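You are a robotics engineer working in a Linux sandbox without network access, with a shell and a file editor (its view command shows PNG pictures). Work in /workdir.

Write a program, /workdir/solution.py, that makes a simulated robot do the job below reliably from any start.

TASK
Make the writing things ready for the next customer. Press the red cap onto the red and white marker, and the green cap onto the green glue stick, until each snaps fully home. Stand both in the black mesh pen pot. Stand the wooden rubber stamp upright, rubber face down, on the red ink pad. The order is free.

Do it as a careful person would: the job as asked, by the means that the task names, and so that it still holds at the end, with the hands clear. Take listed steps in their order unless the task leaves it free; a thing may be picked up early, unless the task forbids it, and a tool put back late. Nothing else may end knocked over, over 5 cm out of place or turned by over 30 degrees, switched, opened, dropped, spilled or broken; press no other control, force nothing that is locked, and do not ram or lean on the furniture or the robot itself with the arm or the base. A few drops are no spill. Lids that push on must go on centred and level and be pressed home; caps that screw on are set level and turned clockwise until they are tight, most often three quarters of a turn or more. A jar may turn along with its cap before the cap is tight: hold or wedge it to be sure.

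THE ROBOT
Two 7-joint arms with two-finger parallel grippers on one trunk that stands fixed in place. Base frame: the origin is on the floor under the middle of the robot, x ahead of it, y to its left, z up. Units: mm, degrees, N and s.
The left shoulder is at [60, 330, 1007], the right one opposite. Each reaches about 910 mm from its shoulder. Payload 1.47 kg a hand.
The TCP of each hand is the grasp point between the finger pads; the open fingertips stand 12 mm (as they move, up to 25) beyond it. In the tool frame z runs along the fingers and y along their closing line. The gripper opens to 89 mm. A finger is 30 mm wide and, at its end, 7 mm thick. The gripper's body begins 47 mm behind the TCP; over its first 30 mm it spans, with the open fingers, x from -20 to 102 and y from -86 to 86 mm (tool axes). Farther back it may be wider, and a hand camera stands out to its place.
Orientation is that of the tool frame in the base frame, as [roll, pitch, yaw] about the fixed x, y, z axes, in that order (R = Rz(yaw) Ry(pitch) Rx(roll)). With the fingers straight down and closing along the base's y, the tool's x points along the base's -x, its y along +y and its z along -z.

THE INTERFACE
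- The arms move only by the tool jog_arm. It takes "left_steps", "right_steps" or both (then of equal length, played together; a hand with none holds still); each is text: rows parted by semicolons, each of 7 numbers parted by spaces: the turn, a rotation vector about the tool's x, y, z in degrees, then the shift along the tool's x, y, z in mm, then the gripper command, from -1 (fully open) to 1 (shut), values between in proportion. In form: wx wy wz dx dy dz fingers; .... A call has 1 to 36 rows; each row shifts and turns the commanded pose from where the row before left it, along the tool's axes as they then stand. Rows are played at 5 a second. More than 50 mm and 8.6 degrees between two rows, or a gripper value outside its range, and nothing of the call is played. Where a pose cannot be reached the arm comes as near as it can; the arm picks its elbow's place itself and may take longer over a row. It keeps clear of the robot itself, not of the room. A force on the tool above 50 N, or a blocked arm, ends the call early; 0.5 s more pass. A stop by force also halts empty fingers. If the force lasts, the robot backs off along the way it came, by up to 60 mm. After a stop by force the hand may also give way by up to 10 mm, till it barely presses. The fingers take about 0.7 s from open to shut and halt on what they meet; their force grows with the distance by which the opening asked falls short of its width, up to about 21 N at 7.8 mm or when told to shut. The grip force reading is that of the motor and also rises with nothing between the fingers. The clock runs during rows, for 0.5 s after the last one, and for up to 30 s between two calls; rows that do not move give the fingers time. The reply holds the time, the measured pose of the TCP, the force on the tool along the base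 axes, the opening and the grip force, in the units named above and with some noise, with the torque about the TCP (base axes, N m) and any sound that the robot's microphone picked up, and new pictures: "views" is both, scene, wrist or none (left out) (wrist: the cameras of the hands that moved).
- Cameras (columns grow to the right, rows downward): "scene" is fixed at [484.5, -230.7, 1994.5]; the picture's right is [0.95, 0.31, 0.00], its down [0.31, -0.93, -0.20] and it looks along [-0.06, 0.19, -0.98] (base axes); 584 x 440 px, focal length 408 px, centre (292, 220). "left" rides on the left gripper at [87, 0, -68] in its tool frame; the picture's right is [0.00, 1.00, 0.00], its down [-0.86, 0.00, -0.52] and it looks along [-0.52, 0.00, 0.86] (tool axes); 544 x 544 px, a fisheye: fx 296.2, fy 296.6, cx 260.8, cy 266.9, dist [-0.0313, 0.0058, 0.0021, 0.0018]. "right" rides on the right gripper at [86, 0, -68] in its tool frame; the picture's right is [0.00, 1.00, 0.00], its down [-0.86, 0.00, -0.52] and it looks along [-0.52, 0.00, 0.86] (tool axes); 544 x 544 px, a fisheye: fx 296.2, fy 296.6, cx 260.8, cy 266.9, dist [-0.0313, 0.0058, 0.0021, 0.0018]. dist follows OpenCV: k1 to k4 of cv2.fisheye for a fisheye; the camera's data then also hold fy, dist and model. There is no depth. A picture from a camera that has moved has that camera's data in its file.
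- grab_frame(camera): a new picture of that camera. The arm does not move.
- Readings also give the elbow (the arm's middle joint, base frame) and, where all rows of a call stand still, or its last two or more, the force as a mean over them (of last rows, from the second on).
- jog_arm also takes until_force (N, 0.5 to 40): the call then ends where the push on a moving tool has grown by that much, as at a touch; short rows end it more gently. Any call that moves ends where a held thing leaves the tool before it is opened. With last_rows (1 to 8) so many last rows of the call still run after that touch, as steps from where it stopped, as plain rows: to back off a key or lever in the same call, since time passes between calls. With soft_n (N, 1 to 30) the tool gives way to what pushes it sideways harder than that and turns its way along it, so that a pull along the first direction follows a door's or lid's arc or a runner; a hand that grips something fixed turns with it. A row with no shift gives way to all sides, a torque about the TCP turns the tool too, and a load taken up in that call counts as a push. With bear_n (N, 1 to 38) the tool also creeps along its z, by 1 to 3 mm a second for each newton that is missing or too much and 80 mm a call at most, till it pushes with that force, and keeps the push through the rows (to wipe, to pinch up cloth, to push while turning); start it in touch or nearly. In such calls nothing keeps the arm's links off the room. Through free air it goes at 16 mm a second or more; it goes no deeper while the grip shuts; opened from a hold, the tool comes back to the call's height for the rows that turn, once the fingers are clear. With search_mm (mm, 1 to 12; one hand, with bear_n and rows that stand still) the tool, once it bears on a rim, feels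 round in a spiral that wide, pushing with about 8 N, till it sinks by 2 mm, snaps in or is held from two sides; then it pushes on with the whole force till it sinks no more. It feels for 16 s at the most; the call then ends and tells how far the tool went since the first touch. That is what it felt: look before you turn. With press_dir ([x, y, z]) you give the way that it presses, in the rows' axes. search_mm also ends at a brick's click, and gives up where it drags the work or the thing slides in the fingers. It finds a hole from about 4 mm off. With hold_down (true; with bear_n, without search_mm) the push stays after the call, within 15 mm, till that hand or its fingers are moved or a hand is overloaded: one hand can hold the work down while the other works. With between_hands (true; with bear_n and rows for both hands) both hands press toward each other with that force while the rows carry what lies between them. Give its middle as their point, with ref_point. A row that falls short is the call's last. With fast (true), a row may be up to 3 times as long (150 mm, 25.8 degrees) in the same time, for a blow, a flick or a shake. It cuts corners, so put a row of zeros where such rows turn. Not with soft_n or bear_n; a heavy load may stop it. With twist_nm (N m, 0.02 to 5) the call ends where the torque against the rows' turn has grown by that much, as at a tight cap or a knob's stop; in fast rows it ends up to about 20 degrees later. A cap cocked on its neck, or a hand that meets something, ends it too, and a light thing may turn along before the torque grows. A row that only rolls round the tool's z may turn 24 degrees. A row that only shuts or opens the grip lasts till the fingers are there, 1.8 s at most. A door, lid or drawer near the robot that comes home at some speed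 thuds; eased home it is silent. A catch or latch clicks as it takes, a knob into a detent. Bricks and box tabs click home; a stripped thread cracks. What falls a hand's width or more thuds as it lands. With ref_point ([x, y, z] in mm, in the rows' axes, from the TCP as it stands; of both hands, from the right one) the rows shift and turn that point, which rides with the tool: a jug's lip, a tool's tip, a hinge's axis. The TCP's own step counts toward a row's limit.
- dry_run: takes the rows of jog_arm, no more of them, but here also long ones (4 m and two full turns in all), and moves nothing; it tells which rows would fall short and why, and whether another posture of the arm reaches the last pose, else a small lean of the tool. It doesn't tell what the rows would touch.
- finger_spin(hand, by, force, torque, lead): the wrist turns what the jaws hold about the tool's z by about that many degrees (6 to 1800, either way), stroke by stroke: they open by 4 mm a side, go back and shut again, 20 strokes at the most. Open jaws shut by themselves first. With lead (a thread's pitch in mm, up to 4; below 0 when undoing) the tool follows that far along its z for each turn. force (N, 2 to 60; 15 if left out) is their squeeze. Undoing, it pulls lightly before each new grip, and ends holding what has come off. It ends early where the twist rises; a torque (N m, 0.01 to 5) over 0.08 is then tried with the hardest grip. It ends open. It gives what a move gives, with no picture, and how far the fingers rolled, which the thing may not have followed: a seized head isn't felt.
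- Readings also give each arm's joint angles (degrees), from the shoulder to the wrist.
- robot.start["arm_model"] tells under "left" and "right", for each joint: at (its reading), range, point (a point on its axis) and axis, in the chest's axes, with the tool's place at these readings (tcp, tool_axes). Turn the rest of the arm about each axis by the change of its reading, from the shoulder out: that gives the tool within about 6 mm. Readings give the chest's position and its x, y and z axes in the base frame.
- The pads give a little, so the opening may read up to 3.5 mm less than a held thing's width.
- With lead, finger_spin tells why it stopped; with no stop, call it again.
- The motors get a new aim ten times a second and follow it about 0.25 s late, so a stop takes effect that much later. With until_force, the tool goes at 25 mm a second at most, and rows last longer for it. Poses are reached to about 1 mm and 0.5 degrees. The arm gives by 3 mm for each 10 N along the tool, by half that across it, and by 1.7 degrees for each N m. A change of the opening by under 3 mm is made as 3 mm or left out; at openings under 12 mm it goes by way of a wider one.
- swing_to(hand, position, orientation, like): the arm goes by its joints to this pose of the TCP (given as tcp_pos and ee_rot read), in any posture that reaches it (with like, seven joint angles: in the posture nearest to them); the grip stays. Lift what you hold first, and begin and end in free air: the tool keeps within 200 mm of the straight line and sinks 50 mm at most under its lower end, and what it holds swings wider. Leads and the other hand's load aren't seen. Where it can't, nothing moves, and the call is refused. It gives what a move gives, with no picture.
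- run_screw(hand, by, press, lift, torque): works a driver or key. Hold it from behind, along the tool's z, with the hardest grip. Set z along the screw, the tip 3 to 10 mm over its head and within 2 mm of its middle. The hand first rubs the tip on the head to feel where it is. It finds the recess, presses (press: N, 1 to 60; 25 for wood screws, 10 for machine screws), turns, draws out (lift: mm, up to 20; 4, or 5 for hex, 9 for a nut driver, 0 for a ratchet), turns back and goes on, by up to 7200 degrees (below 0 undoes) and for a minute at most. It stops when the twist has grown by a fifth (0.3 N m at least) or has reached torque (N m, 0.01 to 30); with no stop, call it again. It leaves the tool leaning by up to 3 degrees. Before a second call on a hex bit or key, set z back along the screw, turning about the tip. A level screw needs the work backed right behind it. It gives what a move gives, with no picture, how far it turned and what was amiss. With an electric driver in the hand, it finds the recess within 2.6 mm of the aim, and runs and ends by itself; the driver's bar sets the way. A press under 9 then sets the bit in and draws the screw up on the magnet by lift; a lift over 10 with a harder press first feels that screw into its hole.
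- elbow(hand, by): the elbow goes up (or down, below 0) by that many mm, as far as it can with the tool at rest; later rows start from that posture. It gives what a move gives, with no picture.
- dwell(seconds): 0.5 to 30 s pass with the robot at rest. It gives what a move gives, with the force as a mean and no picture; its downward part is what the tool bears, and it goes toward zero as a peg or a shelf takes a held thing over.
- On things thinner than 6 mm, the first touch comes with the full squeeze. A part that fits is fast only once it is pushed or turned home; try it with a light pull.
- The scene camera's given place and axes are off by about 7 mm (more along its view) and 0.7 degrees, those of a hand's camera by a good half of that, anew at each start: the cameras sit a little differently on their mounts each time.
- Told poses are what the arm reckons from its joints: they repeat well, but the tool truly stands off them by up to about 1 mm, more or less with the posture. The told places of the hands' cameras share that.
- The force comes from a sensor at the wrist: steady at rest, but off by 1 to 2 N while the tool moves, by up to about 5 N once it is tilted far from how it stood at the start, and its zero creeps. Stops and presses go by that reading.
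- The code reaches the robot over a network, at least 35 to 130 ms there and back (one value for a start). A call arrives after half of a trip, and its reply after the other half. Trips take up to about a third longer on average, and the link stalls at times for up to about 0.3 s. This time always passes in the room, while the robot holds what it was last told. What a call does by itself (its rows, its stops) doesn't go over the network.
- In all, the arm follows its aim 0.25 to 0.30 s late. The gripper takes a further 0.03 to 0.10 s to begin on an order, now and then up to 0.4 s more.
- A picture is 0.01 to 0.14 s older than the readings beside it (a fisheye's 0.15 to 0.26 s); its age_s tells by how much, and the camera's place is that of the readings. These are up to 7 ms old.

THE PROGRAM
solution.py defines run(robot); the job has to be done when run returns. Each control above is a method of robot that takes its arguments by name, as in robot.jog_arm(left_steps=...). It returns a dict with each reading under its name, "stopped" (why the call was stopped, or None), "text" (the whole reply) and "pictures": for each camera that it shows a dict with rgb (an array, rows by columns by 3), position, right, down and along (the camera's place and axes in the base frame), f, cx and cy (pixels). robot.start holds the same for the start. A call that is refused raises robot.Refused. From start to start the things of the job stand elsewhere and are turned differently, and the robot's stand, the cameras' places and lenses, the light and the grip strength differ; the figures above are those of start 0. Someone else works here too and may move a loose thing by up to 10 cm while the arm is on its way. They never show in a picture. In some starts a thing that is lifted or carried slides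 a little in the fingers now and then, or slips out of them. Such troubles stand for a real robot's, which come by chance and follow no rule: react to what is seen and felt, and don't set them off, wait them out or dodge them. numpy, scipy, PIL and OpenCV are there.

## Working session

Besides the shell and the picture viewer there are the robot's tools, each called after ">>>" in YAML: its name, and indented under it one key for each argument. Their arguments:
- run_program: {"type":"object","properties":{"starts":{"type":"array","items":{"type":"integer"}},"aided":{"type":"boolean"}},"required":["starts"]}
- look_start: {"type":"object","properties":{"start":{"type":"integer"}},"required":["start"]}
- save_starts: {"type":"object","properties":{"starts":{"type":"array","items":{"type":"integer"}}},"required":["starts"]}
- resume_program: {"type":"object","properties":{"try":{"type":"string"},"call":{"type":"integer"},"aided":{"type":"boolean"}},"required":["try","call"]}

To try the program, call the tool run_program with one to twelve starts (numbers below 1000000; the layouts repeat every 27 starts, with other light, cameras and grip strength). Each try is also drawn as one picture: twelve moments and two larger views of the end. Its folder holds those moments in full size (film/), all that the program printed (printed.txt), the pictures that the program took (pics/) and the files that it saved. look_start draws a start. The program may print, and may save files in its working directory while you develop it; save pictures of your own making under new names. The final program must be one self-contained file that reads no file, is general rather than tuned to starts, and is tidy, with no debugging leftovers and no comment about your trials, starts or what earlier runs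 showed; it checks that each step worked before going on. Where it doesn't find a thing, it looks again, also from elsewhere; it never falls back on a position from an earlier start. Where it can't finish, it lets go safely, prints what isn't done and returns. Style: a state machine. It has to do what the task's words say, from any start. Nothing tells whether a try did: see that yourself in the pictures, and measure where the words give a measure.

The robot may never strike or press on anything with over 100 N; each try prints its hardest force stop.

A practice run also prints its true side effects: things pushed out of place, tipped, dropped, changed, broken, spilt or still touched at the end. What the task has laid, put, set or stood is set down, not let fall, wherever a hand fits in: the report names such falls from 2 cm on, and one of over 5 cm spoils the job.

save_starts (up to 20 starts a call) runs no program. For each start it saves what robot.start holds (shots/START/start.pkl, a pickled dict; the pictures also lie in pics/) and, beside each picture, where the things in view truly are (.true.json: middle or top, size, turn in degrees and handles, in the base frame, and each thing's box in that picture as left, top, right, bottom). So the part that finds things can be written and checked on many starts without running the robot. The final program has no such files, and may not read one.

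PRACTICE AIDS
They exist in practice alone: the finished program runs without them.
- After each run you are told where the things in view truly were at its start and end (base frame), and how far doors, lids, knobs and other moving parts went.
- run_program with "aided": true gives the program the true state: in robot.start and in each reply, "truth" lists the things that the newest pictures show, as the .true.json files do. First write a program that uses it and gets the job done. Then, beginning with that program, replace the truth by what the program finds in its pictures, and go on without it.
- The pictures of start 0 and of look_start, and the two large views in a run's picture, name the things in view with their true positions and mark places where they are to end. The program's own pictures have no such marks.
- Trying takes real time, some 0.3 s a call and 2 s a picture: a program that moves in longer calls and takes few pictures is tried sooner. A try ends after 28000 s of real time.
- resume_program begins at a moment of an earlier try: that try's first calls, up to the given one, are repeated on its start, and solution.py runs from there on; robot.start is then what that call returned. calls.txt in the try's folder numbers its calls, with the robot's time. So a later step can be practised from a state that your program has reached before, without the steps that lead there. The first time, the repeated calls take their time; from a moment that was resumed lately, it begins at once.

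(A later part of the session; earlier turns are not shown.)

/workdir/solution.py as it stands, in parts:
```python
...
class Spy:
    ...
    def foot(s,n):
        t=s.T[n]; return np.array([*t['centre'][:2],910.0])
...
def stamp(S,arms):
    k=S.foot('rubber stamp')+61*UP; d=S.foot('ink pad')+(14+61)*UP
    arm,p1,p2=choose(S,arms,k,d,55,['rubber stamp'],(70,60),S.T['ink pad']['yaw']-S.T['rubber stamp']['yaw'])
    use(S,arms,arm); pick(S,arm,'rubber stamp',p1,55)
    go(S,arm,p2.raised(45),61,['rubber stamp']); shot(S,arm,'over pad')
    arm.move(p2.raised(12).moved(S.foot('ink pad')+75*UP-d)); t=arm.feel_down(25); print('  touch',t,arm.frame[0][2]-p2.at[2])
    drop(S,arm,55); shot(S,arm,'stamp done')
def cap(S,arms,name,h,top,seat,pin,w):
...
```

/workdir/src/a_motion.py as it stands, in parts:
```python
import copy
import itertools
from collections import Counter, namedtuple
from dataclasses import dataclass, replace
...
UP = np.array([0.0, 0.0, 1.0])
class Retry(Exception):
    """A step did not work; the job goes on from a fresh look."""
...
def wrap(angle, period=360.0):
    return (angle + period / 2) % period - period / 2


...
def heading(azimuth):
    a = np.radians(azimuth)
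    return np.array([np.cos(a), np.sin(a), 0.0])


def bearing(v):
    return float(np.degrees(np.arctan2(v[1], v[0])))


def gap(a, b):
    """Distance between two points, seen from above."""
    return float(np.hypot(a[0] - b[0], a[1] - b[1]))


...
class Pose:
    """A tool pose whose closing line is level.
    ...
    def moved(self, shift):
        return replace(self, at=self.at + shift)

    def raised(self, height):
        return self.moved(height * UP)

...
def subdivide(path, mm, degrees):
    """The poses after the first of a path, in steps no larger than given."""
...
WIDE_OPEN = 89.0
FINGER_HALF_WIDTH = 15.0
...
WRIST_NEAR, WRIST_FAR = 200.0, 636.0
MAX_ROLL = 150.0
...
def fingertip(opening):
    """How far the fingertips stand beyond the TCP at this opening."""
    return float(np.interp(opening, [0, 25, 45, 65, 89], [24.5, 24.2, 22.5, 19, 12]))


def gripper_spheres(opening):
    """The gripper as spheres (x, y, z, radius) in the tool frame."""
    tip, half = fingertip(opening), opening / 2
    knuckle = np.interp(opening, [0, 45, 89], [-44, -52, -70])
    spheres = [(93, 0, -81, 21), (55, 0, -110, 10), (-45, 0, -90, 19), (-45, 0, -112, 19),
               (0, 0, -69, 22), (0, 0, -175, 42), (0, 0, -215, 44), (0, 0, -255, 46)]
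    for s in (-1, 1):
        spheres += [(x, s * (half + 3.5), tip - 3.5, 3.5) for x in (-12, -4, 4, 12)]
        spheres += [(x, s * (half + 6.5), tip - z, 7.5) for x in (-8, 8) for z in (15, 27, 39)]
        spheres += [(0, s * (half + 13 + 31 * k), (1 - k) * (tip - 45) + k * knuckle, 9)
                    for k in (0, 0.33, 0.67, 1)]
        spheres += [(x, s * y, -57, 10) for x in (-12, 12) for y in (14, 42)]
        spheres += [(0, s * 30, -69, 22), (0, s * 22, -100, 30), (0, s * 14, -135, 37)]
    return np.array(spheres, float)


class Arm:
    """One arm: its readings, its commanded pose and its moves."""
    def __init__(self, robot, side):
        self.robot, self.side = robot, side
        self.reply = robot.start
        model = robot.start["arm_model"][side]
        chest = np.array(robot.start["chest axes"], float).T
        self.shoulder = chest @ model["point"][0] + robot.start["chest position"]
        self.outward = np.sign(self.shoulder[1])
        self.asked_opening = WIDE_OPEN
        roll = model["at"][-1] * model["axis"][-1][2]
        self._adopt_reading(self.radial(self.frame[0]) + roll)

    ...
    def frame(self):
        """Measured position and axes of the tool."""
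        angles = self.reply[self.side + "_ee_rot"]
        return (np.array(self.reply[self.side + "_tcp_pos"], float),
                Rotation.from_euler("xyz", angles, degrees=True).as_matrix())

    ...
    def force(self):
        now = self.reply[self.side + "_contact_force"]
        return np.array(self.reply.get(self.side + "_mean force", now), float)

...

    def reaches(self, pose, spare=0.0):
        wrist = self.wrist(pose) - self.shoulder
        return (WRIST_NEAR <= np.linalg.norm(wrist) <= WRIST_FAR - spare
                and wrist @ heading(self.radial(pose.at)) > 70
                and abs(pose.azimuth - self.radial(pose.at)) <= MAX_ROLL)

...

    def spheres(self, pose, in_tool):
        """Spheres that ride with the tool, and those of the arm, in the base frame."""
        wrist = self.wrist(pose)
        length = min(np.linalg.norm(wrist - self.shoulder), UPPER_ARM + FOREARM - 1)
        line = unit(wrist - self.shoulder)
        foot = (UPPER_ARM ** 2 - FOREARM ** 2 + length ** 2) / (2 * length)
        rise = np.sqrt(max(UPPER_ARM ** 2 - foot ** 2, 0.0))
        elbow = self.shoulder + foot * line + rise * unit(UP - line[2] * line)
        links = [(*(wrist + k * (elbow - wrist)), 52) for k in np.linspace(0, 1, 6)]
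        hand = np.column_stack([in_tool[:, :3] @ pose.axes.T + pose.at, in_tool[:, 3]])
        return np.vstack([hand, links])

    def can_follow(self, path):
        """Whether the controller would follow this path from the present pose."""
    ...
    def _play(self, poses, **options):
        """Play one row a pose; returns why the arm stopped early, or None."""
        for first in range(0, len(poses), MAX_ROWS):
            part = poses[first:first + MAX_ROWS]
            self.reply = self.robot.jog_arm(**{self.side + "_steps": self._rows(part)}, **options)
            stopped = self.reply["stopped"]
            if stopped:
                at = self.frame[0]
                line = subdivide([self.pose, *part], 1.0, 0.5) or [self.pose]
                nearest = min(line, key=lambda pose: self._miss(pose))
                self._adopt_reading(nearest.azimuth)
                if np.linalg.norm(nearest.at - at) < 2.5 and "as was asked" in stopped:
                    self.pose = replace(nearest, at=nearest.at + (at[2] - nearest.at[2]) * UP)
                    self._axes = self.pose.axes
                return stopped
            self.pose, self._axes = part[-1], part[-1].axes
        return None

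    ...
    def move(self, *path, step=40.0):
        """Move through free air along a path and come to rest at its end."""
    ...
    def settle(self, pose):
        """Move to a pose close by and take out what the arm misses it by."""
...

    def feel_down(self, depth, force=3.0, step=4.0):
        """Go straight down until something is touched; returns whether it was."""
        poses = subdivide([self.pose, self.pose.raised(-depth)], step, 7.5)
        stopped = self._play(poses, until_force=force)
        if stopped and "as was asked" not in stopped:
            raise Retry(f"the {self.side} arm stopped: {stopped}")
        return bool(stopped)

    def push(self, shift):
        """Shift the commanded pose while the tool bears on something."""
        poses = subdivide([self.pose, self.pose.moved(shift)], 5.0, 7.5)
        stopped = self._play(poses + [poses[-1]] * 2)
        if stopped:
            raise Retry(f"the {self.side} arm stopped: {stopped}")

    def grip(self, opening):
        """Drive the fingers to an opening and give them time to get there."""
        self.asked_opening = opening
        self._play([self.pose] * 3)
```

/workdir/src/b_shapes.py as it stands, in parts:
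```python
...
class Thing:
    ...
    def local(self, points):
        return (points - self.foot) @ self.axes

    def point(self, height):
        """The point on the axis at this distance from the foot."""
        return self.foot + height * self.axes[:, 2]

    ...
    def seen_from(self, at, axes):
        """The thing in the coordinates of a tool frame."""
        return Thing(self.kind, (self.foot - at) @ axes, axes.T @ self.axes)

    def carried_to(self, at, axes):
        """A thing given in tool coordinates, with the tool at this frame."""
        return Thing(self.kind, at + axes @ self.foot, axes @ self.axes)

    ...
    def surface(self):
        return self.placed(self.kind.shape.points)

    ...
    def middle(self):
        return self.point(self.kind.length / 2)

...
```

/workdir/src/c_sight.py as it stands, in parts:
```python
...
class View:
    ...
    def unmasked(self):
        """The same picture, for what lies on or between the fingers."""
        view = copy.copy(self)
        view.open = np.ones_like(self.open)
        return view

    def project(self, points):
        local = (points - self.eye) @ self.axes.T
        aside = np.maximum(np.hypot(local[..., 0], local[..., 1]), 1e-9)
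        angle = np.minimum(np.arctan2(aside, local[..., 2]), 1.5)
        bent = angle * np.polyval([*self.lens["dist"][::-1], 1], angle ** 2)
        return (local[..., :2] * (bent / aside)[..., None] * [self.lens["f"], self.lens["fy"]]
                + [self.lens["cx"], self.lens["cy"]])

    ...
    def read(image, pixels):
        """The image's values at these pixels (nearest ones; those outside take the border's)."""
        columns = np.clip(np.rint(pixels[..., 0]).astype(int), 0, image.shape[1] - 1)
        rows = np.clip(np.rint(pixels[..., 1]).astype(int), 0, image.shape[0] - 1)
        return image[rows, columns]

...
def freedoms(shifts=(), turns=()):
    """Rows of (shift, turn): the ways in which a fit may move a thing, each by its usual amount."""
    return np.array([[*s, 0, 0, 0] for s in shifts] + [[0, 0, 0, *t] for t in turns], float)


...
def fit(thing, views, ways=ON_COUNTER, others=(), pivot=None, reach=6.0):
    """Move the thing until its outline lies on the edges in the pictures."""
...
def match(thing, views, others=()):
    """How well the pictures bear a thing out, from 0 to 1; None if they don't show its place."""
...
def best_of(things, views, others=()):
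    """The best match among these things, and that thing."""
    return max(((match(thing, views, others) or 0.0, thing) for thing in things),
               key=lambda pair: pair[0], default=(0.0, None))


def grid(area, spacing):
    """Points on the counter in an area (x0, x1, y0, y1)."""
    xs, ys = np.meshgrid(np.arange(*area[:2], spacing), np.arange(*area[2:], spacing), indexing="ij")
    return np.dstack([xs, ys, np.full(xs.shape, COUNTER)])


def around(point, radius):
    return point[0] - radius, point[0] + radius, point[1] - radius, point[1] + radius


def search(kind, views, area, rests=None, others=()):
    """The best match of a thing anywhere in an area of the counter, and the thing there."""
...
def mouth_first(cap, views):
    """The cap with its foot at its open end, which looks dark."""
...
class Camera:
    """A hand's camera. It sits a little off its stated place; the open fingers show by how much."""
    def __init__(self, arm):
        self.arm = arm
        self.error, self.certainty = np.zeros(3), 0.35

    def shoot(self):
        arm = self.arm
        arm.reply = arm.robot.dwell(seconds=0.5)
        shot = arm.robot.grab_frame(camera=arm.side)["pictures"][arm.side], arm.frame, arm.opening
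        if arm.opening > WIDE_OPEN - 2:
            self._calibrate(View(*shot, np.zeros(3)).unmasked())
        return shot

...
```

```bash
cd /workdir && cat > src/d_room.py <<'E'


# --------------------------------------------------------------------------
# The room
# --------------------------------------------------------------------------

WORK_AREA = (200, 1050, -680, 620)
TRAVEL_LEVEL = COUNTER + 190


class Room:
    """Where the counter is bare, and what stands on it besides the things of the job."""

    SPACING = 8.0

    def __init__(self, views, things):
        cells = grid(WORK_AREA, self.SPACING)
        seen, plain = self._votes(views, cells)
        bare = (plain >= 2) & (plain >= 0.6 * seen)
        counter = np.zeros(bare.shape, np.uint8)
        inner = cv2.findNonZero(np.uint8(ndimage.binary_opening(bare, iterations=2)))
        if inner is not None:
            cv2.fillConvexPoly(counter, cv2.convexHull(inner), 1)
        known = np.zeros(bare.shape, bool)
        for thing in things:
            known |= cKDTree(thing.surface[:, :2]).query(cells[..., :2])[0] < max(25, thing.kind.width / 2)
        margin = self._depth((bare | known) & (counter > 0))
        self.spots = [(spot, room) for spot, room in
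                      zip(cells[::3, ::3].reshape(-1, 3), margin[::3, ::3].ravel()) if room >= 40]

        column = (plain < 0.5 * seen) & ~known & ndimage.binary_erosion(counter)
        tallest, clutter = 20 + 3 * self._depth(column), [np.zeros((1, 3))]
        for height in range(10, 250, 10):
            seen, plain = self._votes(views, cells + height * UP)
            column &= (plain == 0) & (seen >= 2) & (tallest >= height)
            clutter.append(cells[column] + height * UP)
        self.clutter = cKDTree(np.vstack(clutter))

    @staticmethod
    def _votes(views, points):
        """How many pictures show each point, and how many show bare counter through it."""
        pixels = [view.project(points) for view in views]
        return (np.sum([view.read(view.open, p) for view, p in zip(views, pixels)], axis=0),
                np.sum([view.read(view.plain, p) for view, p in zip(views, pixels)], axis=0))

    def _depth(self, mask):
        return ndimage.distance_transform_edt(np.pad(mask, 1))[1:-1, 1:-1] * self.SPACING


class Obstacles:
    """What a hand and its load have to keep clear of."""

    def __init__(self, room, things):
        self.clutter = room.clutter
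        self.things = cKDTree(np.vstack([np.zeros((1, 3)), *(thing.surface for thing in things)]))

    def clearances(self, arm, poses, in_tool):
        """Least distances along these poses to the job's things, the clutter and the counter."""
        spheres = np.vstack([arm.spheres(pose, in_tool) for pose in poses])
        centres, radii = spheres[:, :3], spheres[:, 3]
        return (*(np.min(tree.query(centres, distance_upper_bound=90)[0] - radii)
                  for tree in (self.things, self.clutter)), np.min(centres[:, 2] - radii) - COUNTER)

    def cost(self, arm, poses, opening, least):
        """How awkward it is for the hand to stand at these poses; infinite if it can't."""
        spare = min(arm.spare_reach(pose) for pose in poses)
        if spare < 0:
            return np.inf
        things, clutter, counter = self.clearances(arm, poses, gripper_spheres(opening))
        if things < least or counter < 0:
            return np.inf
        return (3 * max(20 - things, 0) + max(15 - clutter, 0) + 0.5 * max(25 - spare, 0)
                + 0.05 * abs(poses[0].azimuth - arm.radial(poses[0].at)))

    def route(self, arm, start, goal, in_tool, lowest):
        """The way up from the start and the way down to the goal that pass over everything."""
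        best, best_room = None, -np.inf
        for level in lowest + np.arange(0, 200, 20):
            up, down = arm.climb(start, level), arm.climb(goal, level)[::-1]
            across = [up[-1], *subdivide([up[-1], down[0]], 15, 6)]
            things, clutter, counter = self.clearances(arm, across, in_tool)
            room = min(things, clutter + 10, counter)
            if room > best_room + 2:
                best, best_room = (up, down), room
            if room >= 20:
                break
        return best


# --------------------------------------------------------------------------
# Plans
# --------------------------------------------------------------------------

ROLLS = range(-150, 151, 15)
TILTS = 0, 12, 24, 36, 48, 58, 66
PAD_MIDDLE = np.array([0.0, 0.0, 12.0])
HANDY = 550.0  # how far from its shoulder a hand works well with the fingers straight down


def aim(point, in_tool, pose):
    """The pose, moved so that a point given in tool coordinates lies on a point in the room."""
    return replace(pose, at=point - pose.axes @ in_tool)


def low_grip(kind, tilt):
    """Where a lying thing's axis crosses the pads when they all but touch the counter."""
    c, s = np.cos(np.radians(tilt)), np.sin(np.radians(tilt))
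    height = kind.width / 2 - 1.6
    x = min(height / (2 * s + 1e-6) - FINGER_HALF_WIDTH, 0.0)
    return np.array([x, 0.0, fingertip(kind.width) - (height - (x + FINGER_HALF_WIDTH) * s) / c])


def lift_off(thing, pose):
    """How far the hand has to rise for its fingertips to be well above a thing."""
    return max(50.0, thing.surface[:, 2].max() - pose.at[2] + 45)


def set_at(held, spot, azimuth, tilt):
    """The pose at which a held thing rests on a spot."""
    pose = Pose(np.zeros(3), azimuth, tilt)
    thing = held.carried_to(pose.at, pose.axes)
    lowest = min(thing.surface[:, 2].min(), thing.foot[2])
    return pose.moved(spot - [*thing.middle[:2], lowest])


def holds(arm, thing, upend):
    """Ways to take a thing: its poses at each tilt, with the tilt at which to set it down.

    With `upend`, a lying thing is to end standing and one on its head lying.
    """
    kind = thing.kind

    def facing(azimuths, tilt, height, in_tool):
        return [aim(thing.point(height), in_tool, arm.facing(thing.foot, a, tilt)) for a in azimuths]

    all_round = arm.radial(thing.foot) + np.array(ROLLS)
    footward = bearing(-thing.axes[:, 2])
    if thing.lies and upend:
        return [(facing([footward], t, kind.waist, low_grip(kind, t)), t - thing.lean) for t in (45, 60)]
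    if thing.lies:
        return [(facing([footward, footward + 180], t, kind.waist, low_grip(kind, t)), t) for t in (0, 20, 40)]
    if upend:
        return [(facing(all_round, t - 90, kind.length - kind.waist, low_grip(kind, t)), t) for t in (60, 50)]
    height = kind.pinch if thing.stands else kind.length - kind.pinch
    return [(facing(all_round, t, height, PAD_MIDDLE), t) for t in TILTS]


@dataclass(frozen=True)
class Errand:
    """To carry a load to one of some spots, given with their costs, on or in another thing or not."""
    load: Thing
    spots: list
    onto: Thing = None
    upend: bool = False

    @property
    def pen(self):
        """The pen that this errand caps, if any."""
        return next((pen for pen in PENS if self.onto and self.onto.kind is pen.stick), None)

    @property
    def opening(self):
        """The opening with which the fingers go round the load."""
        return self.load.kind.width + 24

    @property
    def release(self):
        return self.load.kind.width + (24 if self.onto is None or self.onto.kind is PAD else 11)

    def rise(self, spot):
        """How far above its spot the load is clear of what it goes on or in."""
        return 22 + (self.onto.surface[:, 2].max() - spot[2] if self.onto else 10)


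Plan = namedtuple("Plan", "cost arm errand take put spot")


class Planner:
    """Finds the hand, the hold and the spot that make an errand easiest."""

    def __init__(self, arms, room, things):
        self.arms, self.room, self.things = arms, room, things

    def obstacles(self, *without):
        return Obstacles(self.room, [thing for kind, thing in self.things.items() if kind not in without])

    def free_spots(self, thing, partner):
        """Bare spots from which one hand can bring this thing and its partner together."""
        others = self.obstacles(thing.kind).things
        spots = []
        for spot, margin in self.room.spots:
            room = others.query(spot + 10 * UP)[0]
            stretch = min(3 * max(gap(arm.shoulder, spot) - HANDY, 0)
                          + max(gap(arm.shoulder, partner.foot) - HANDY - 60, 0) for arm in self.arms)
            if room >= 45 and stretch < 200:
                spots.append((0.1 * gap(spot, thing.middle) + 0.3 * stretch
                              + 0.5 * max(100 - room, 0) + max(65 - margin, 0), spot))
        return sorted(spots, key=lambda pair: pair[0])[:40]

    def pot_spots(self, pen):
        """Spots on the pot's floor that leave room for the other pen."""
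        pot, spots = self.things[POT], []
        inside = [thing.surface for thing in self.things.values() if is_in(thing, pot) and thing is not pot]
        for azimuth in range(0, 360, 30):
            spot = pot.point(POT_FLOOR) + (9 if pen is GLUE else 21) * heading(azimuth)
            room = min((np.hypot(*(points - spot).T[:2]).min() for points in inside), default=30)
            spots.append((-3 * min(room - pen.capped.width / 2, 10), spot))
        return spots

    def takes(self, arm, thing, upend, least):
        """The easiest take at each tilt: cost, pose and the tilt for setting down."""
        obstacles, found = self.obstacles(thing.kind), []
        for poses, tilt in holds(arm, thing, upend):
            costs = [obstacles.cost(arm, [pose, pose.raised(25), pose.raised(lift_off(thing, pose))],
                                    thing.kind.width + 24, least) for pose in poses]
            if min(costs) < np.inf:
                found.append((min(costs) + (0 if upend else 0.5 * tilt), poses[np.argmin(costs)], tilt))
        return found

    def seating(self, arm, pen, stick, azimuth):
        """Cost and poses for closing the pads on cap and body from two sides, and pressing."""
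        obstacles = self.obstacles(pen.stick, pen.cap, pen.capped)
        first = Pose(stick.foot + (pen.shoulder + 14) * UP, azimuth, 0.0)
        options = []
        for roll in (-90, 90):
            sweep = subdivide([first, replace(first, azimuth=azimuth + roll)], 10, 22.5)
            poses = [first, sweep[-1], sweep[-1].raised(pen.cap.length + 40)]
            options.append((obstacles.cost(arm, sweep[::-1] + poses, pen.cap.width + 12, 2), poses))
        return min(options, key=lambda pair: pair[0])

    def plans(self, errand, least):
        """All workable plans for an errand, the easiest first."""
        plans = []
        for arm in self.arms:
            for cost, take, tilt in self.takes(arm, errand.load, errand.upend, least):
                if errand.pen and tilt > 24:
                    continue
                held = errand.load.seen_from(take.at, take.axes)
                plans += [Plan(cost + more, arm, errand, take, put, spot)
                          for more, put, spot in self._puts(arm, errand, held, tilt, least)]
        return sorted(plans, key=lambda plan: plan.cost)

    def _puts(self, arm, errand, held, tilt, least):
        onto, pen = errand.onto and errand.onto.kind, errand.pen
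        obstacles = self.obstacles(held.kind, onto if pen else None)
        for (cost, spot), roll in itertools.product(errand.spots, ROLLS[::1 if errand.onto else 2]):
            put = set_at(held, spot, arm.radial(spot) + roll, tilt)
            thing = held.carried_to(put.at, put.axes)
            above = put.raised(max(errand.rise(spot), 0 if pen else lift_off(thing, put)))
            cost += obstacles.cost(arm, [put, put.raised(20), above], errand.release,
                                   0 if onto is POT else least)
            if cost == np.inf:
                continue
            if pen:
                cost += self.seating(arm, pen, errand.onto, put.azimuth)[0]
            elif onto is PAD:
                askew = abs(wrap(bearing(thing.axes[:, 0]) - bearing(errand.onto.axes[:, 0]), 180))
                cost += 0.4 * max(askew - 10, 0)
            elif thing.lies:
                cost += self._cost_to_stand(thing, obstacles)
            if cost < np.inf:
                yield cost, put, spot

    def _cost_to_stand(self, thing, obstacles):
        """How awkward it will be to take a lying thing so as to stand it up."""
        if obstacles.things.query(thing.surface[::10])[0].min() < 25:
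            return np.inf
        return min(obstacles.cost(arm, [poses[0], poses[0].raised(50)], thing.kind.width + 24, 12)
                   for arm in self.arms for poses, _ in holds(arm, thing, True))


def is_in(thing, pot):
    return thing.stands and gap(thing.foot, pot.foot) < POT.width / 2 - 3


def is_on(stamp, pad):
    x, y, z = pad.local(stamp.foot)
    return stamp.lean < 10 and abs(x) < 16 and abs(y) < 12 and abs(z - PAD_TOP) < 5
E
cat > src/e_job.py <<'E'


# --------------------------------------------------------------------------
# The job
# --------------------------------------------------------------------------

# Poses (x, outward y, z, outward azimuth, tilt) from which each hand looks over the counter.
PARK = 400, 430, 1250, 15, 31
VANTAGES = (430, 30, 1200, 0, 22), (690, 220, 1190, -10, 36), (390, 260, 1230, -15, 25)
OTHER_VIEWS = (0, 0, 0), (60, -40, -20), (-20, 110, -10)

FOUND = 0.5  # the match from which a thing counts as found
STILL_THERE = 0.4  # and as still where it was
MAX_ERRANDS = 12  # for each of the three tasks
MAX_TROUBLES = 20
MAX_PRESS = 43.0


class State(Enum):
    SURVEY = auto()
    CHOOSE = auto()
    TAKE = auto()
    CARRY = auto()
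    SET_DOWN = auto()
    SEAT = auto()
    PRESS = auto()
    RECOVER = auto()
    REPORT = auto()
    DONE = auto()


class Job:
    """The state machine. Each state is the method of its name and returns the next state."""

    def __init__(self, robot):
        self.robot = robot
        self.arms = [Arm(robot, side) for side in ("left", "right")]
        self.cameras = {arm: Camera(arm) for arm in self.arms}
        self.things = {}  # by kind; what a hand holds is not among them
        self.planner = None
        self.offered, self.snapped = set(), set()  # pens whose cap was put on, and pressed home
        self.doubted = set()  # kinds that have been missed in passing once
        self.errands = Counter()
        self.surveys = self.idle_surveys = 0
        self.arm, self.pen, self.plan = self.arms[0], None, None
        self.held = None  # the load, in tool coordinates
        self.repeats = 0

    def run(self):
        state, troubles = State.SURVEY, 0
        while state is not State.DONE:
            trace(state.name, self)  # DEV
            try:
                state = getattr(self, state.name.lower())()
            except (Retry, self.robot.Refused) as trouble:
                print(f"Starting over from a fresh look: {trouble}.")
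                troubles += 1
                state = State.RECOVER if troubles <= MAX_TROUBLES else State.REPORT

    # States

    def survey(self):
        """Look over the counter with both hands, and find the things and the free room."""
        shift, shots = np.array(OTHER_VIEWS[self.surveys % len(OTHER_VIEWS)]), []
        self.surveys += 1
        self.idle_surveys += 1
        for arm in self.arms:
            self.park(arm)
        for arm in self.arms:
            for vantage in VANTAGES:
                pose = self.station(arm, vantage).moved(shift * [1, arm.outward, 1])
                arm.move(arm.within_reach(pose))
                shots.append((self.cameras[arm], self.cameras[arm].shoot()))
            self.park(arm)
        views = [camera.view(shot) for camera, shot in shots]
        self.find_things(views)
        self.planner = Planner(self.arms, Room(views, self.things.values()), self.things)
        return State.CHOOSE

    def choose(self):
        """Pick the next errand; with none left, look the counter over once more."""
        for task in (STAMP, *PENS):
            if self.is_done(task) or self.errands[task] >= MAX_ERRANDS:
                continue
            loose = task in PENS and task not in self.snapped and task.capped in self.things
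            if loose and self.things[task.capped].stands:
                state = State.PRESS if self.choose_presser(task) else None
            else:
                state = State.TAKE if self.choose_plan(task) else None
            if state:
                self.errands[task] += 1
                self.idle_surveys = self.repeats = 0
                return state
        looks = len(OTHER_VIEWS) if self.left_undone() else 1
        return State.SURVEY if self.idle_surveys < looks else State.REPORT

    def take(self):
        """Go to the load, see it from close by, and lift it."""
        arm, errand, take = self.arm, self.plan.errand, self.plan.take
        lift = lift_off(errand.load, take)
        thing = self.approach(errand.load.kind, take.raised(lift))
        swing = wrap(bearing(thing.axes[:, 2]) - bearing(errand.load.axes[:, 2])) if thing.lies else 0
        grasp = errand.load.seen_from(take.at, take.axes).middle
        take = aim(thing.middle, grasp, replace(take, azimuth=take.azimuth + swing))
        if self.planner.obstacles(thing.kind).cost(arm, [take, take.raised(25)], errand.opening, 0) == np.inf:
            raise Retry(f"the {thing.kind} has no room for the hand")
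        arm.asked_opening = errand.opening
        arm.settle(take.raised(lift))
        if arm.feel_down(lift, force=5, step=5) and arm.pose.at[2] > take.at[2] + 3:
            raise Retry(f"the hand met something on its way to the {thing.kind}")
        take = arm.pose
        arm.grip(0)
        if abs(arm.opening - thing.kind.width) > 4:
            raise Retry(f"the fingers did not close on the {thing.kind}")
        miss = (arm.frame[0] - take.at) @ take.axes * [1, 0, 1]
        self.held = thing.seen_from(take.at, take.axes).moved(-miss)
        self.plan = self.plan._replace(take=take)
        del self.things[thing.kind]
        arm.move(take.raised(lift), step=15)
        self.check_load(self.cameras[arm].view())
        return State.CARRY

    def carry(self):
        """Bring the load over its spot, and see that it and the spot are as planned."""
        arm, errand = self.arm, self.plan.errand
        for _ in range(3):
            above = self.put_pose().raised(errand.rise(self.plan.spot))
            self.carry_to(above)
            view = self.cameras[arm].view()
            self.check_load(view)
            self.check_neighbours(view)
            if errand.onto:
                shift = self.refit(errand.onto.kind, view).foot - self.plan.errand.onto.foot
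                errand = replace(errand, onto=self.things[errand.onto.kind])
                self.plan = self.plan._replace(errand=errand, spot=self.plan.spot + shift)
            better = self.put_pose().raised(errand.rise(self.plan.spot))
            if np.linalg.norm(better.at - above.at) < 5:
                arm.settle(better)
                return State.SET_DOWN
        raise Retry(f"the {errand.load.kind} does not keep its place")

    def set_down(self):
        """Lower the load until it rests, let go, and see that it stays."""
        arm, errand, put = self.arm, self.plan.errand, self.put_pose()
        above, pen = arm.pose, errand.pen
        touched = arm.feel_down(above.at[2] - put.at[2] + (0 if pen else 12))
        trace('touch', touched, arm.pose.at[2] - put.at[2], arm.force)  # DEV
        if arm.pose.at[2] > put.at[2] + (6 if pen else 9) or not (touched or pen):
            arm.move(above, step=15)
            return self.repeat(State.CARRY, f"the {errand.load.kind} did not come to rest as expected")
        thing = self.held.carried_to(replace(arm.pose, at=[*arm.pose.at[:2], put.at[2]]).at, put.axes)
        self.let_go(errand.release)
        if pen:
            stick = self.things.pop(pen.stick)
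            self.things[pen.capped] = replace(stick, kind=pen.capped)
            self.offered.add(pen)
            self.pen, self.repeats = pen, 0
            return State.SEAT
        self.things[thing.kind] = thing
        arm.move(put.raised(lift_off(thing, put)), step=15)
        self.confirm(thing.kind)
        return State.CHOOSE

    def seat(self):
        """Close the pads on cap and body together from two sides, so that the cap drops over the neck."""
        arm, pen = self.arm, self.pen
        cost, poses = self.planner.seating(arm, pen, self.things[pen.capped], arm.pose.azimuth)
        if cost == np.inf:
            raise Retry(f"there is no room to seat the {pen.cap}")
        for pose in poses[:2]:
            arm.move(pose, step=15)
            arm.grip(0)
            closed = arm.opening
            trace('seat', closed)  # DEV
            arm.grip(pen.cap.width + 12)
            if abs(closed - pen.cap.width) > 4:
                raise Retry(f"the fingers did not close on the {pen.stick}")
        return State.PRESS

    def press(self):
        """Feel whether the cap is seated, and press it with the shut fingertips until it snaps."""
        arm, pen = self.arm, self.pen
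        home = Pose(self.things[pen.capped].point(pen.capped.length) + fingertip(0) * UP, arm.pose.azimuth, 0.0)
        above = home.raised(22)
        arm.move(above, step=20)
        arm.grip(0)
        arm.heard = ""
        if not arm.feel_down(26):
            raise Retry(f"the {pen.cap} is not on the {pen.stick}")
        start = arm.pose
        trace('cap top', arm.frame[0][2] - home.at[2], arm.force)  # DEV
        if start.at[2] > home.at[2] + 5:
            arm.move(above, step=10)
            arm.grip(pen.cap.width + 12)
            return self.repeat(State.SEAT, f"the {pen.cap} does not drop over the neck")
        while "snap" not in arm.heard and arm.force[2] < MAX_PRESS and arm.pose.at[2] > start.at[2] - 20:
            arm.push(-min(2.5, 0.3 * (MAX_PRESS + 2 - arm.force[2])) * UP)
        trace('pressed', arm.heard, arm.frame[0][2] - home.at[2], arm.force)  # DEV
        if "snap" in arm.heard:
            self.snapped.add(pen)
        arm.move(above, step=10)
        if pen not in self.snapped:
            raise Retry(f"the {pen.cap} did not snap home")
        return State.CHOOSE

    def recover(self):
        """Put a load back where it came from, or else down where it is, and free the hand."""
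        arm, plan, self.plan = self.arm, self.plan, None
        if self.held and arm.opening > 8:
            if plan:
                arm.move(*arm.climb(arm.pose, plan.spot[2] + plan.errand.rise(plan.spot)
                                    + plan.put.at[2] - plan.spot[2]), step=15)
                self.carry_to(plan.take.raised(30))
            arm.feel_down(arm.pose.at[2] - COUNTER)
        self.let_go(arm.opening + 14 if arm.asked_opening == 0 and arm.opening > 8 else arm.asked_opening)
        arm.move(*arm.climb(arm.pose, TRAVEL_LEVEL), step=20)
        return State.SURVEY

    def report(self):
        """Leave the hands empty and clear, and say what is not done."""
        with contextlib.suppress(Retry, self.robot.Refused):
            if self.held:
                self.recover()
            for arm in self.arms:
                self.park(arm)
        undone = self.left_undone()
        print("Not done: " + "; ".join(undone) + "." if undone else "The writing things are ready.")
        return State.DONE

    def repeat(self, state, reason):
        """Go back to an earlier state, but not for ever."""
        self.repeats += 1
        if self.repeats > 2:
            raise Retry(reason)
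        return state

    # What is done and what is next

    def is_done(self, task):
        if task is STAMP:
            return {STAMP, PAD} <= self.things.keys() and is_on(self.things[STAMP], self.things[PAD])
        return {task.capped, POT} <= self.things.keys() and is_in(self.things[task.capped], self.things[POT])

    def left_undone(self):
        undone = [] if self.is_done(STAMP) else ["the stamp does not stand on the ink pad"]
        undone += [f"the {pen.cap} is not pressed home" for pen in PENS if pen not in self.snapped]
        return undone + [f"the {pen.stick} does not stand in the pot" for pen in PENS if not self.is_done(pen)]

    def next_errands(self, task):
        """The errand that brings a task on, followed by those that would make room for it."""
        if task is STAMP:
            kinds = STAMP, PAD
        else:
            kinds = (task.capped, POT) if task in self.snapped or task.capped in self.things else (task.cap, task.stick)
        if not set(kinds) <= self.things.keys():
            return []
        load, onto = (self.things[kind] for kind in kinds)

        def shift(thing, partner):
            spots = self.planner.free_spots(thing, partner)
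            return Errand(thing, [pair for pair in spots if thing.lies or gap(pair[1], thing.foot) > 40])

        for thing, partner in ((onto, load), (load, onto)):
            if not thing.stands:
                return [Errand(thing, self.planner.free_spots(thing, partner), upend=True), shift(thing, partner)]
        if onto.kind is PAD:
            return [Errand(load, [(0.0, onto.point(PAD_TOP))], onto), shift(load, onto)]
        if onto.kind is POT:
            return [Errand(load, self.planner.pot_spots(task), onto), shift(load, onto)]
        shifts = [shift(load, onto), shift(onto, load)]
        can_seat = self.seatings(task, onto)
        return [Errand(load, [(0.0, onto.point(task.step + 1.5))], onto), *shifts[::1 if can_seat else -1]]

    def choose_plan(self, task):
        """Settle on the easiest plan that the arm can follow, with ample room if there is any."""
        errands = self.next_errands(task)
        for least, errand in itertools.product((8, 2), errands):
            for plan in self.planner.plans(errand, least)[:15]:
                self.use(plan.arm)
                if self.is_playable(plan):
                    trace('plan', plan)  # DEV
                    self.plan = plan
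                    return True
        return False

    def is_playable(self, plan):
        arm, errand = plan.arm, plan.errand
        lifted = plan.take.raised(lift_off(errand.load, plan.take))
        above = plan.put.raised(errand.rise(plan.spot))
        path = [arm.climb(lifted, TRAVEL_LEVEL)[-1], lifted, plan.take, lifted,
                arm.climb(lifted, above.at[2])[-1], above, plan.put]
        if errand.pen:
            return arm.can_follow(path + self.planner.seating(arm, errand.pen, errand.onto, plan.put.azimuth)[1])
        thing = errand.load.seen_from(plan.take.at, plan.take.axes).carried_to(plan.put.at, plan.put.axes)
        return arm.can_follow(path + [plan.put.raised(lift_off(thing, plan.put))])

    def seatings(self, pen, stick):
        """The hands and poses that could seat a cap on this stick, the easiest first."""
        options = [(*self.planner.seating(arm, pen, stick, arm.radial(stick.foot) + roll), arm)
                   for arm in self.arms for roll in ROLLS[::2]]
        return sorted((option for option in options if option[0] < np.inf), key=lambda option: option[0])

    def choose_presser(self, pen):
        """Bring a hand over a cap that sits loose on its stick."""
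        for _, poses, arm in self.seatings(pen, self.things[pen.capped])[:1]:
            self.use(arm)
            self.pen, self.plan = pen, None
            self.approach(pen.capped, poses[-1], refit=False)
            return True
        return False

    # Moves

    @staticmethod
    def station(arm, numbers):
        x, y, z, azimuth, tilt = numbers
        return arm.facing(np.array([x, y * arm.outward, z]), azimuth * arm.outward, tilt)

    def park(self, arm):
        park = self.station(arm, PARK)
        if np.linalg.norm(arm.pose.at - park.at) > 5:
            arm.move(*arm.climb(arm.pose, TRAVEL_LEVEL + 50))
            arm.asked_opening = WIDE_OPEN
            arm.move(park)

    def use(self, arm):
        """Make this the working arm, with the other one out of its way."""
        for other in self.arms:
            if other is not arm:
                self.park(other)
        self.arm = arm

    def approach(self, kind, hover, refit=True):
        """Bring the open hand over a thing, looking on the way; returns the thing as seen there."""
        arm = self.arm
        up, down = self.planner.obstacles().route(arm, arm.pose, hover, gripper_spheres(WIDE_OPEN), TRAVEL_LEVEL)
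        arm.move(*up)
        arm.asked_opening = WIDE_OPEN
        for path in (down[:1], down):
            arm.move(*path)
            view = self.cameras[arm].view()
            self.check_neighbours(view)
            thing = self.refit(kind, view) if refit else None
            if len(down) == 1:
                break
        return thing

    def carry_to(self, goal):
        arm = self.arm
        if gap(arm.pose.at, goal.at) < 30 and abs(arm.pose.tilt - goal.tilt) < 30:
            arm.settle(goal)
            return
        load = np.pad(self.held.surface[::5], ((0, 0), (0, 1)))
        spheres = np.vstack([gripper_spheres(arm.opening), load])
        lowest = max(arm.pose.at[2], goal.at[2])
        up, down = self.planner.obstacles().route(arm, arm.pose, goal, spheres, lowest)
        arm.move(*up, *down)

    def put_pose(self):
        """The pose at which the load, as it now sits in the hand, rests on its spot."""
        put = self.plan.put
        x, _, z = self.held.axes[:, 2]
        upright = float(np.degrees(np.arctan2(x, -z)))
        tilt = upright if abs(wrap(upright - put.tilt)) < 45 else put.tilt
        return set_at(self.held, self.plan.spot, put.azimuth, tilt)

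    def let_go(self, opening):
        self.held = None
        self.arm.grip(opening)

    # Looks

    def others(self, kind):
        """Everything that may hide a thing of this kind."""
        load = [self.held.carried_to(*self.arm.frame)] if self.held else []
        return [thing for other, thing in self.things.items() if other is not kind] + load

    def find_things(self, views):
        before = dict(self.things)
        self.things.clear()

        def best(kind):
            others = self.others(kind)
            if POT in self.things and kind in (pen.capped for pen in PENS):
                score, thing = search(kind, views, around(self.things[POT].foot, 65), IN_POT, others)
                if score >= STILL_THERE and is_in(thing, self.things[POT]):
                    return score, thing
            if kind in before:
                score, thing = search(kind, views, around(before[kind].anchor, 25), None, others)
                if score >= FOUND + 0.1:
                    return score, thing
            return search(kind, views, WORK_AREA, None, others)

        def note(*finds):
            for score, thing in finds:
                trace('found', score, thing)  # DEV
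                if score >= FOUND or thing and thing.kind is not POT and self.is_potted(thing):
                    self.things[thing.kind] = mouth_first(thing, views) if thing.kind in CAPS else thing

        for kind in (POT, PAD, STAMP):
            note(best(kind))
        for pen in PENS[::-1]:
            whole = best(pen.capped) if pen in self.offered else (0.0, None)
            parts = [] if pen in self.snapped else [best(pen.cap), best(pen.stick)]
            if parts and min(score for score, _ in parts) >= whole[0]:
                note(*parts)
            else:
                note(whole)

    def is_potted(self, thing):
        return POT in self.things and is_in(thing, self.things[POT])

    def sighting(self, kind, view):
        """The best match near a thing's known place, and the thing there."""
        thing, others = self.things[kind], self.others(kind)
        near = best_of([fit(thing, [view], others=others, reach=10)], [view], others)
        if near[0] >= 0.75:
            return near
        starts = [thing.moved(14 * heading(azimuth)) for azimuth in range(0, 360, 60)]
        far = best_of([fit(start, [view], others=others, reach=12) for start in starts], [view], others)
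        return far if far[0] > near[0] + 0.1 else near

    def refit(self, kind, view):
        """Measure a thing's place anew."""
        score, thing = self.sighting(kind, view)
        trace('refit', kind, score, thing.middle - self.things[kind].middle)  # DEV
        if score < STILL_THERE:
            raise Retry(f"the {kind} is not where it was")
        self.things[kind] = thing
        return thing

    def confirm(self, kind):
        """See from above that a thing has stayed as it was set down."""
        arm, thing = self.arm, self.things[kind]
        if arm.pose.tilt < 0:
            clear = arm.climb(arm.pose, TRAVEL_LEVEL)
            arm.move(*clear, arm.within_reach(replace(clear[-1], tilt=0.0)))
        view = self.cameras[arm].view()
        thing = self.refit(kind, view)
        if kind in CAPS:
            self.things[kind] = thing if thing.lies else mouth_first(thing, [view])

    def check_neighbours(self, view):
        """Notice if a thing near the hand has been moved."""
        for kind, thing in self.things.items():
            if kind in self.doubted or gap(thing.middle, self.arm.pose.at) > 220:
                continue
            score = match(thing, [view], self.others(kind))
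            if score is not None and score < 0.2 and self.sighting(kind, view)[0] < 0.2:
                self.doubted.add(kind)
                raise Retry(f"the {kind} seems to have been moved")

    def check_load(self, view):
        """See how the load sits in the fingers, where it may have slid or swung."""
        arm, view = self.arm, view.unmasked()
        if abs(arm.opening - self.held.kind.width) > 8:
            raise Retry(f"the {self.held.kind} has left the fingers")
        at, axes = arm.frame
        thing, pivot = self.held.carried_to(at, axes), at + axes @ PAD_MIDDLE
        aside = 0.5 if self.plan.errand.pen else 2.0
        ways = freedoms([6 * UP, aside * heading(arm.pose.azimuth)], [4 * axes[:, 1]])
        score, seen = best_of([fit(thing, [view], ways, pivot=pivot, reach=8)], [view])
        if score < 0.6:
            starts = [thing.moved(-drop * UP, swing * axes[:, 1], pivot)
                      for drop in (0, 7, 14, 21) for swing in (0, -15, 15)]
            other = best_of([fit(start, [view], ways, pivot=pivot, reach=8) for start in starts], [view])
            score, seen = other if other[0] > score + 0.15 else (score, seen)
        slid = np.linalg.norm(seen.point(thing.local(pivot)[2]) - thing.point(thing.local(pivot)[2]))
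        swung = np.degrees(np.linalg.norm(seen.axes[:, 2] - thing.axes[:, 2]))
        trace('load', thing.kind, score, slid, swung, arm.opening)  # DEV
        if score < 0.3:
            raise Retry(f"the {thing.kind} does not sit in the fingers as it should")
        if slid > 3.5 or swung > 4.5:
            self.held = seen.seen_from(at, axes)


def run(robot):
    Job(robot).run()
E
python - <<'E'
s=open('/workdir/src/a_motion.py').read()
s=s.replace("import copy\n","import contextlib\nimport copy\n")
a=s.index('    def reaches('); b=s.index('    def spheres(')
s=s[:a]+'''    def spare_reach(self, pose):
        """How much farther the arm could stretch at this pose; below zero if it can't be there."""
        wrist, radial = self.wrist(pose) - self.shoulder, self.radial(pose.at)
        length = np.linalg.norm(wrist)
        if length < WRIST_NEAR or wrist @ heading(radial) < 70 or abs(pose.azimuth - radial) > MAX_ROLL + 5:
            return -np.inf
        return WRIST_FAR - length

    def within_reach(self, pose):
        """The pose, drawn towards the shoulder as far as the arm's length demands."""
        while (np.linalg.norm(self.wrist(pose) - self.shoulder) > WRIST_FAR
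               and gap(pose.at, self.shoulder) > 300):
            pose = pose.moved(-3 * heading(self.radial(pose.at)))
        return pose

    def climb(self, pose, level):
        """Poses from this one up to a level: straight up as long as the arm reaches."""
        top = pose.raised(max(level - pose.at[2], 0))
        return [pose, *map(self.within_reach, subdivide([pose, top], 30, 1))]

'''+s[b:]
s=s.replace('''        self.asked_opening = WIDE_OPEN
        roll''','''        self.asked_opening = WIDE_OPEN
        self.heard = ""
        roll''')
s=s.replace('''            stopped = self.reply["stopped"]
''','''            self.heard += str(self.reply.get("heard") or "")
            stopped = self.reply["stopped"]
''')
s=s.replace("def feel_down(self, depth, force=3.0, step=4.0):","def feel_down(self, depth, force=3.0, step=3.5):")
s=s.replace("def gripper_spheres(opening):","@functools.lru_cache(maxsize=None)\ndef gripper_spheres(opening):").replace("import itertools\n","import functools\nimport itertools\n")
open('/workdir/src/a_motion.py','w').write(s)
s=open('/workdir/src/c_sight.py').read()
s=s.replace("np.zeros(3), 0.35","np.zeros(3), 0.36")
open('/workdir/src/c_sight.py','w').write(s)
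E
cat > devtail.py <<'E'


_OUT = open('out.txt', 'w')
np.set_printoptions(precision=1, suppress=True, linewidth=200)
_JOB = [None]
def _fmt(x):
    if isinstance(x, Job):
        _JOB[0] = x
        return f"t={max(a.reply['time_s'] for a in x.arms):.0f} pic={_JOB[1] if len(_JOB)>1 else ''} {x.arm.side} {_fmt(x.arm.pose)}"
    if isinstance(x, Thing): return f"<{x.kind} mid={x.middle} lean={x.lean:.0f} dir={bearing(x.axes[:,2] if x.lies else x.axes[:,0]):.0f}>"
    if isinstance(x, Pose): return f"({x.at} az={x.azimuth:.0f} tilt={x.tilt:.0f})"
    if isinstance(x, Plan): return f"cost={x.cost:.0f} {x.arm.side} {x.errand.load.kind}->{x.errand.onto and x.errand.onto.kind} upend={x.errand.upend} take={_fmt(x.take)} put={_fmt(x.put)}"
    if isinstance(x, float): return f"{x:.2f}"
    return str(x)
def trace(*a):
    _OUT.write(('' if a[0].isupper() else '   ') + ' '.join(map(_fmt, a)) + '\n'); _OUT.flush()
_print = print
def print(*a):
    _print(*a); trace('PRINT', *a)
E
cat > build.sh <<'E'
#!/bin/bash
# usage: build.sh dev|final [extra.py]
cd /workdir
if [ "$1" = final ]; then cat src/*.py | grep -v '# DEV$' > solution.py; else cat src/*.py devtail.py $2 > solution.py; fi
python -c "import ast;ast.parse(open('solution.py').read())"; wc -l solution.py
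E
chmod +x build.sh; ./build.sh dev; python -m pyflakes solution.py 2>&1 | head; python -c "
import pickle;d=pickle.load(open('shots/2/start.pkl','rb'));print(d.keys())"; ls shots/2 shots/2/pics; head -c 600 shots/2/pics/*scene.true.json
```

```text
1587 solution.py
python3.13: No module named pyflakes
dict_keys(['stopped', 'text', 'time_s', 'left_tcp_pos', 'left_ee_rot', 'left_contact_force', 'left_ft_torque', 'left_grip_width', 'left_finger_force', 'left_joint angles', 'left_elbow', 'right_tcp_pos', 'right_ee_rot', 'right_contact_force', 'right_ft_torque', 'right_grip_width', 'right_finger_force', 'right_joint angles', 'right_elbow', 'chest position', 'chest axes', 'pictures', 'arm_model'])
shots/2:
pics
start.pkl

shots/2/pics:
000_left.json
000_left.png
000_left.true.json
000_right.json
000_right.png
000_right.true.json
000_scene.json
000_scene.png
000_scene.true.json
{"time_s": 0.0, "things": [{"name": "marker", "centre": [698.0, 222.0, 919.0], "size": [18.0, 18.0, 127.0], "yaw": -135.0, "tilt": 90, "foot_top_z": [909.0, 929.0], "box": [367, 338, 424, 372]}, {"name": "pen pot", "centre": [588.0, 78.0, 959.0], "size": [80.0, 80.0, 98.0], "yaw": -177.0, "tilt": 0, "foot_top_z": [910.0, 1008.0], "box": [323, 249, 368, 301]}, {"name": "glue stick", "centre": [475.0, -106.0, 954.0], "size": [25.0, 25.0, 89.0], "yaw": -167.0, "tilt": 0, "foot_top_z": [910.0, 999.0], "box": [272, 192, 284, 216]}, {"name": "rubber stamp", "centre": [793.0, -409.0, 949.0], "size": 
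```

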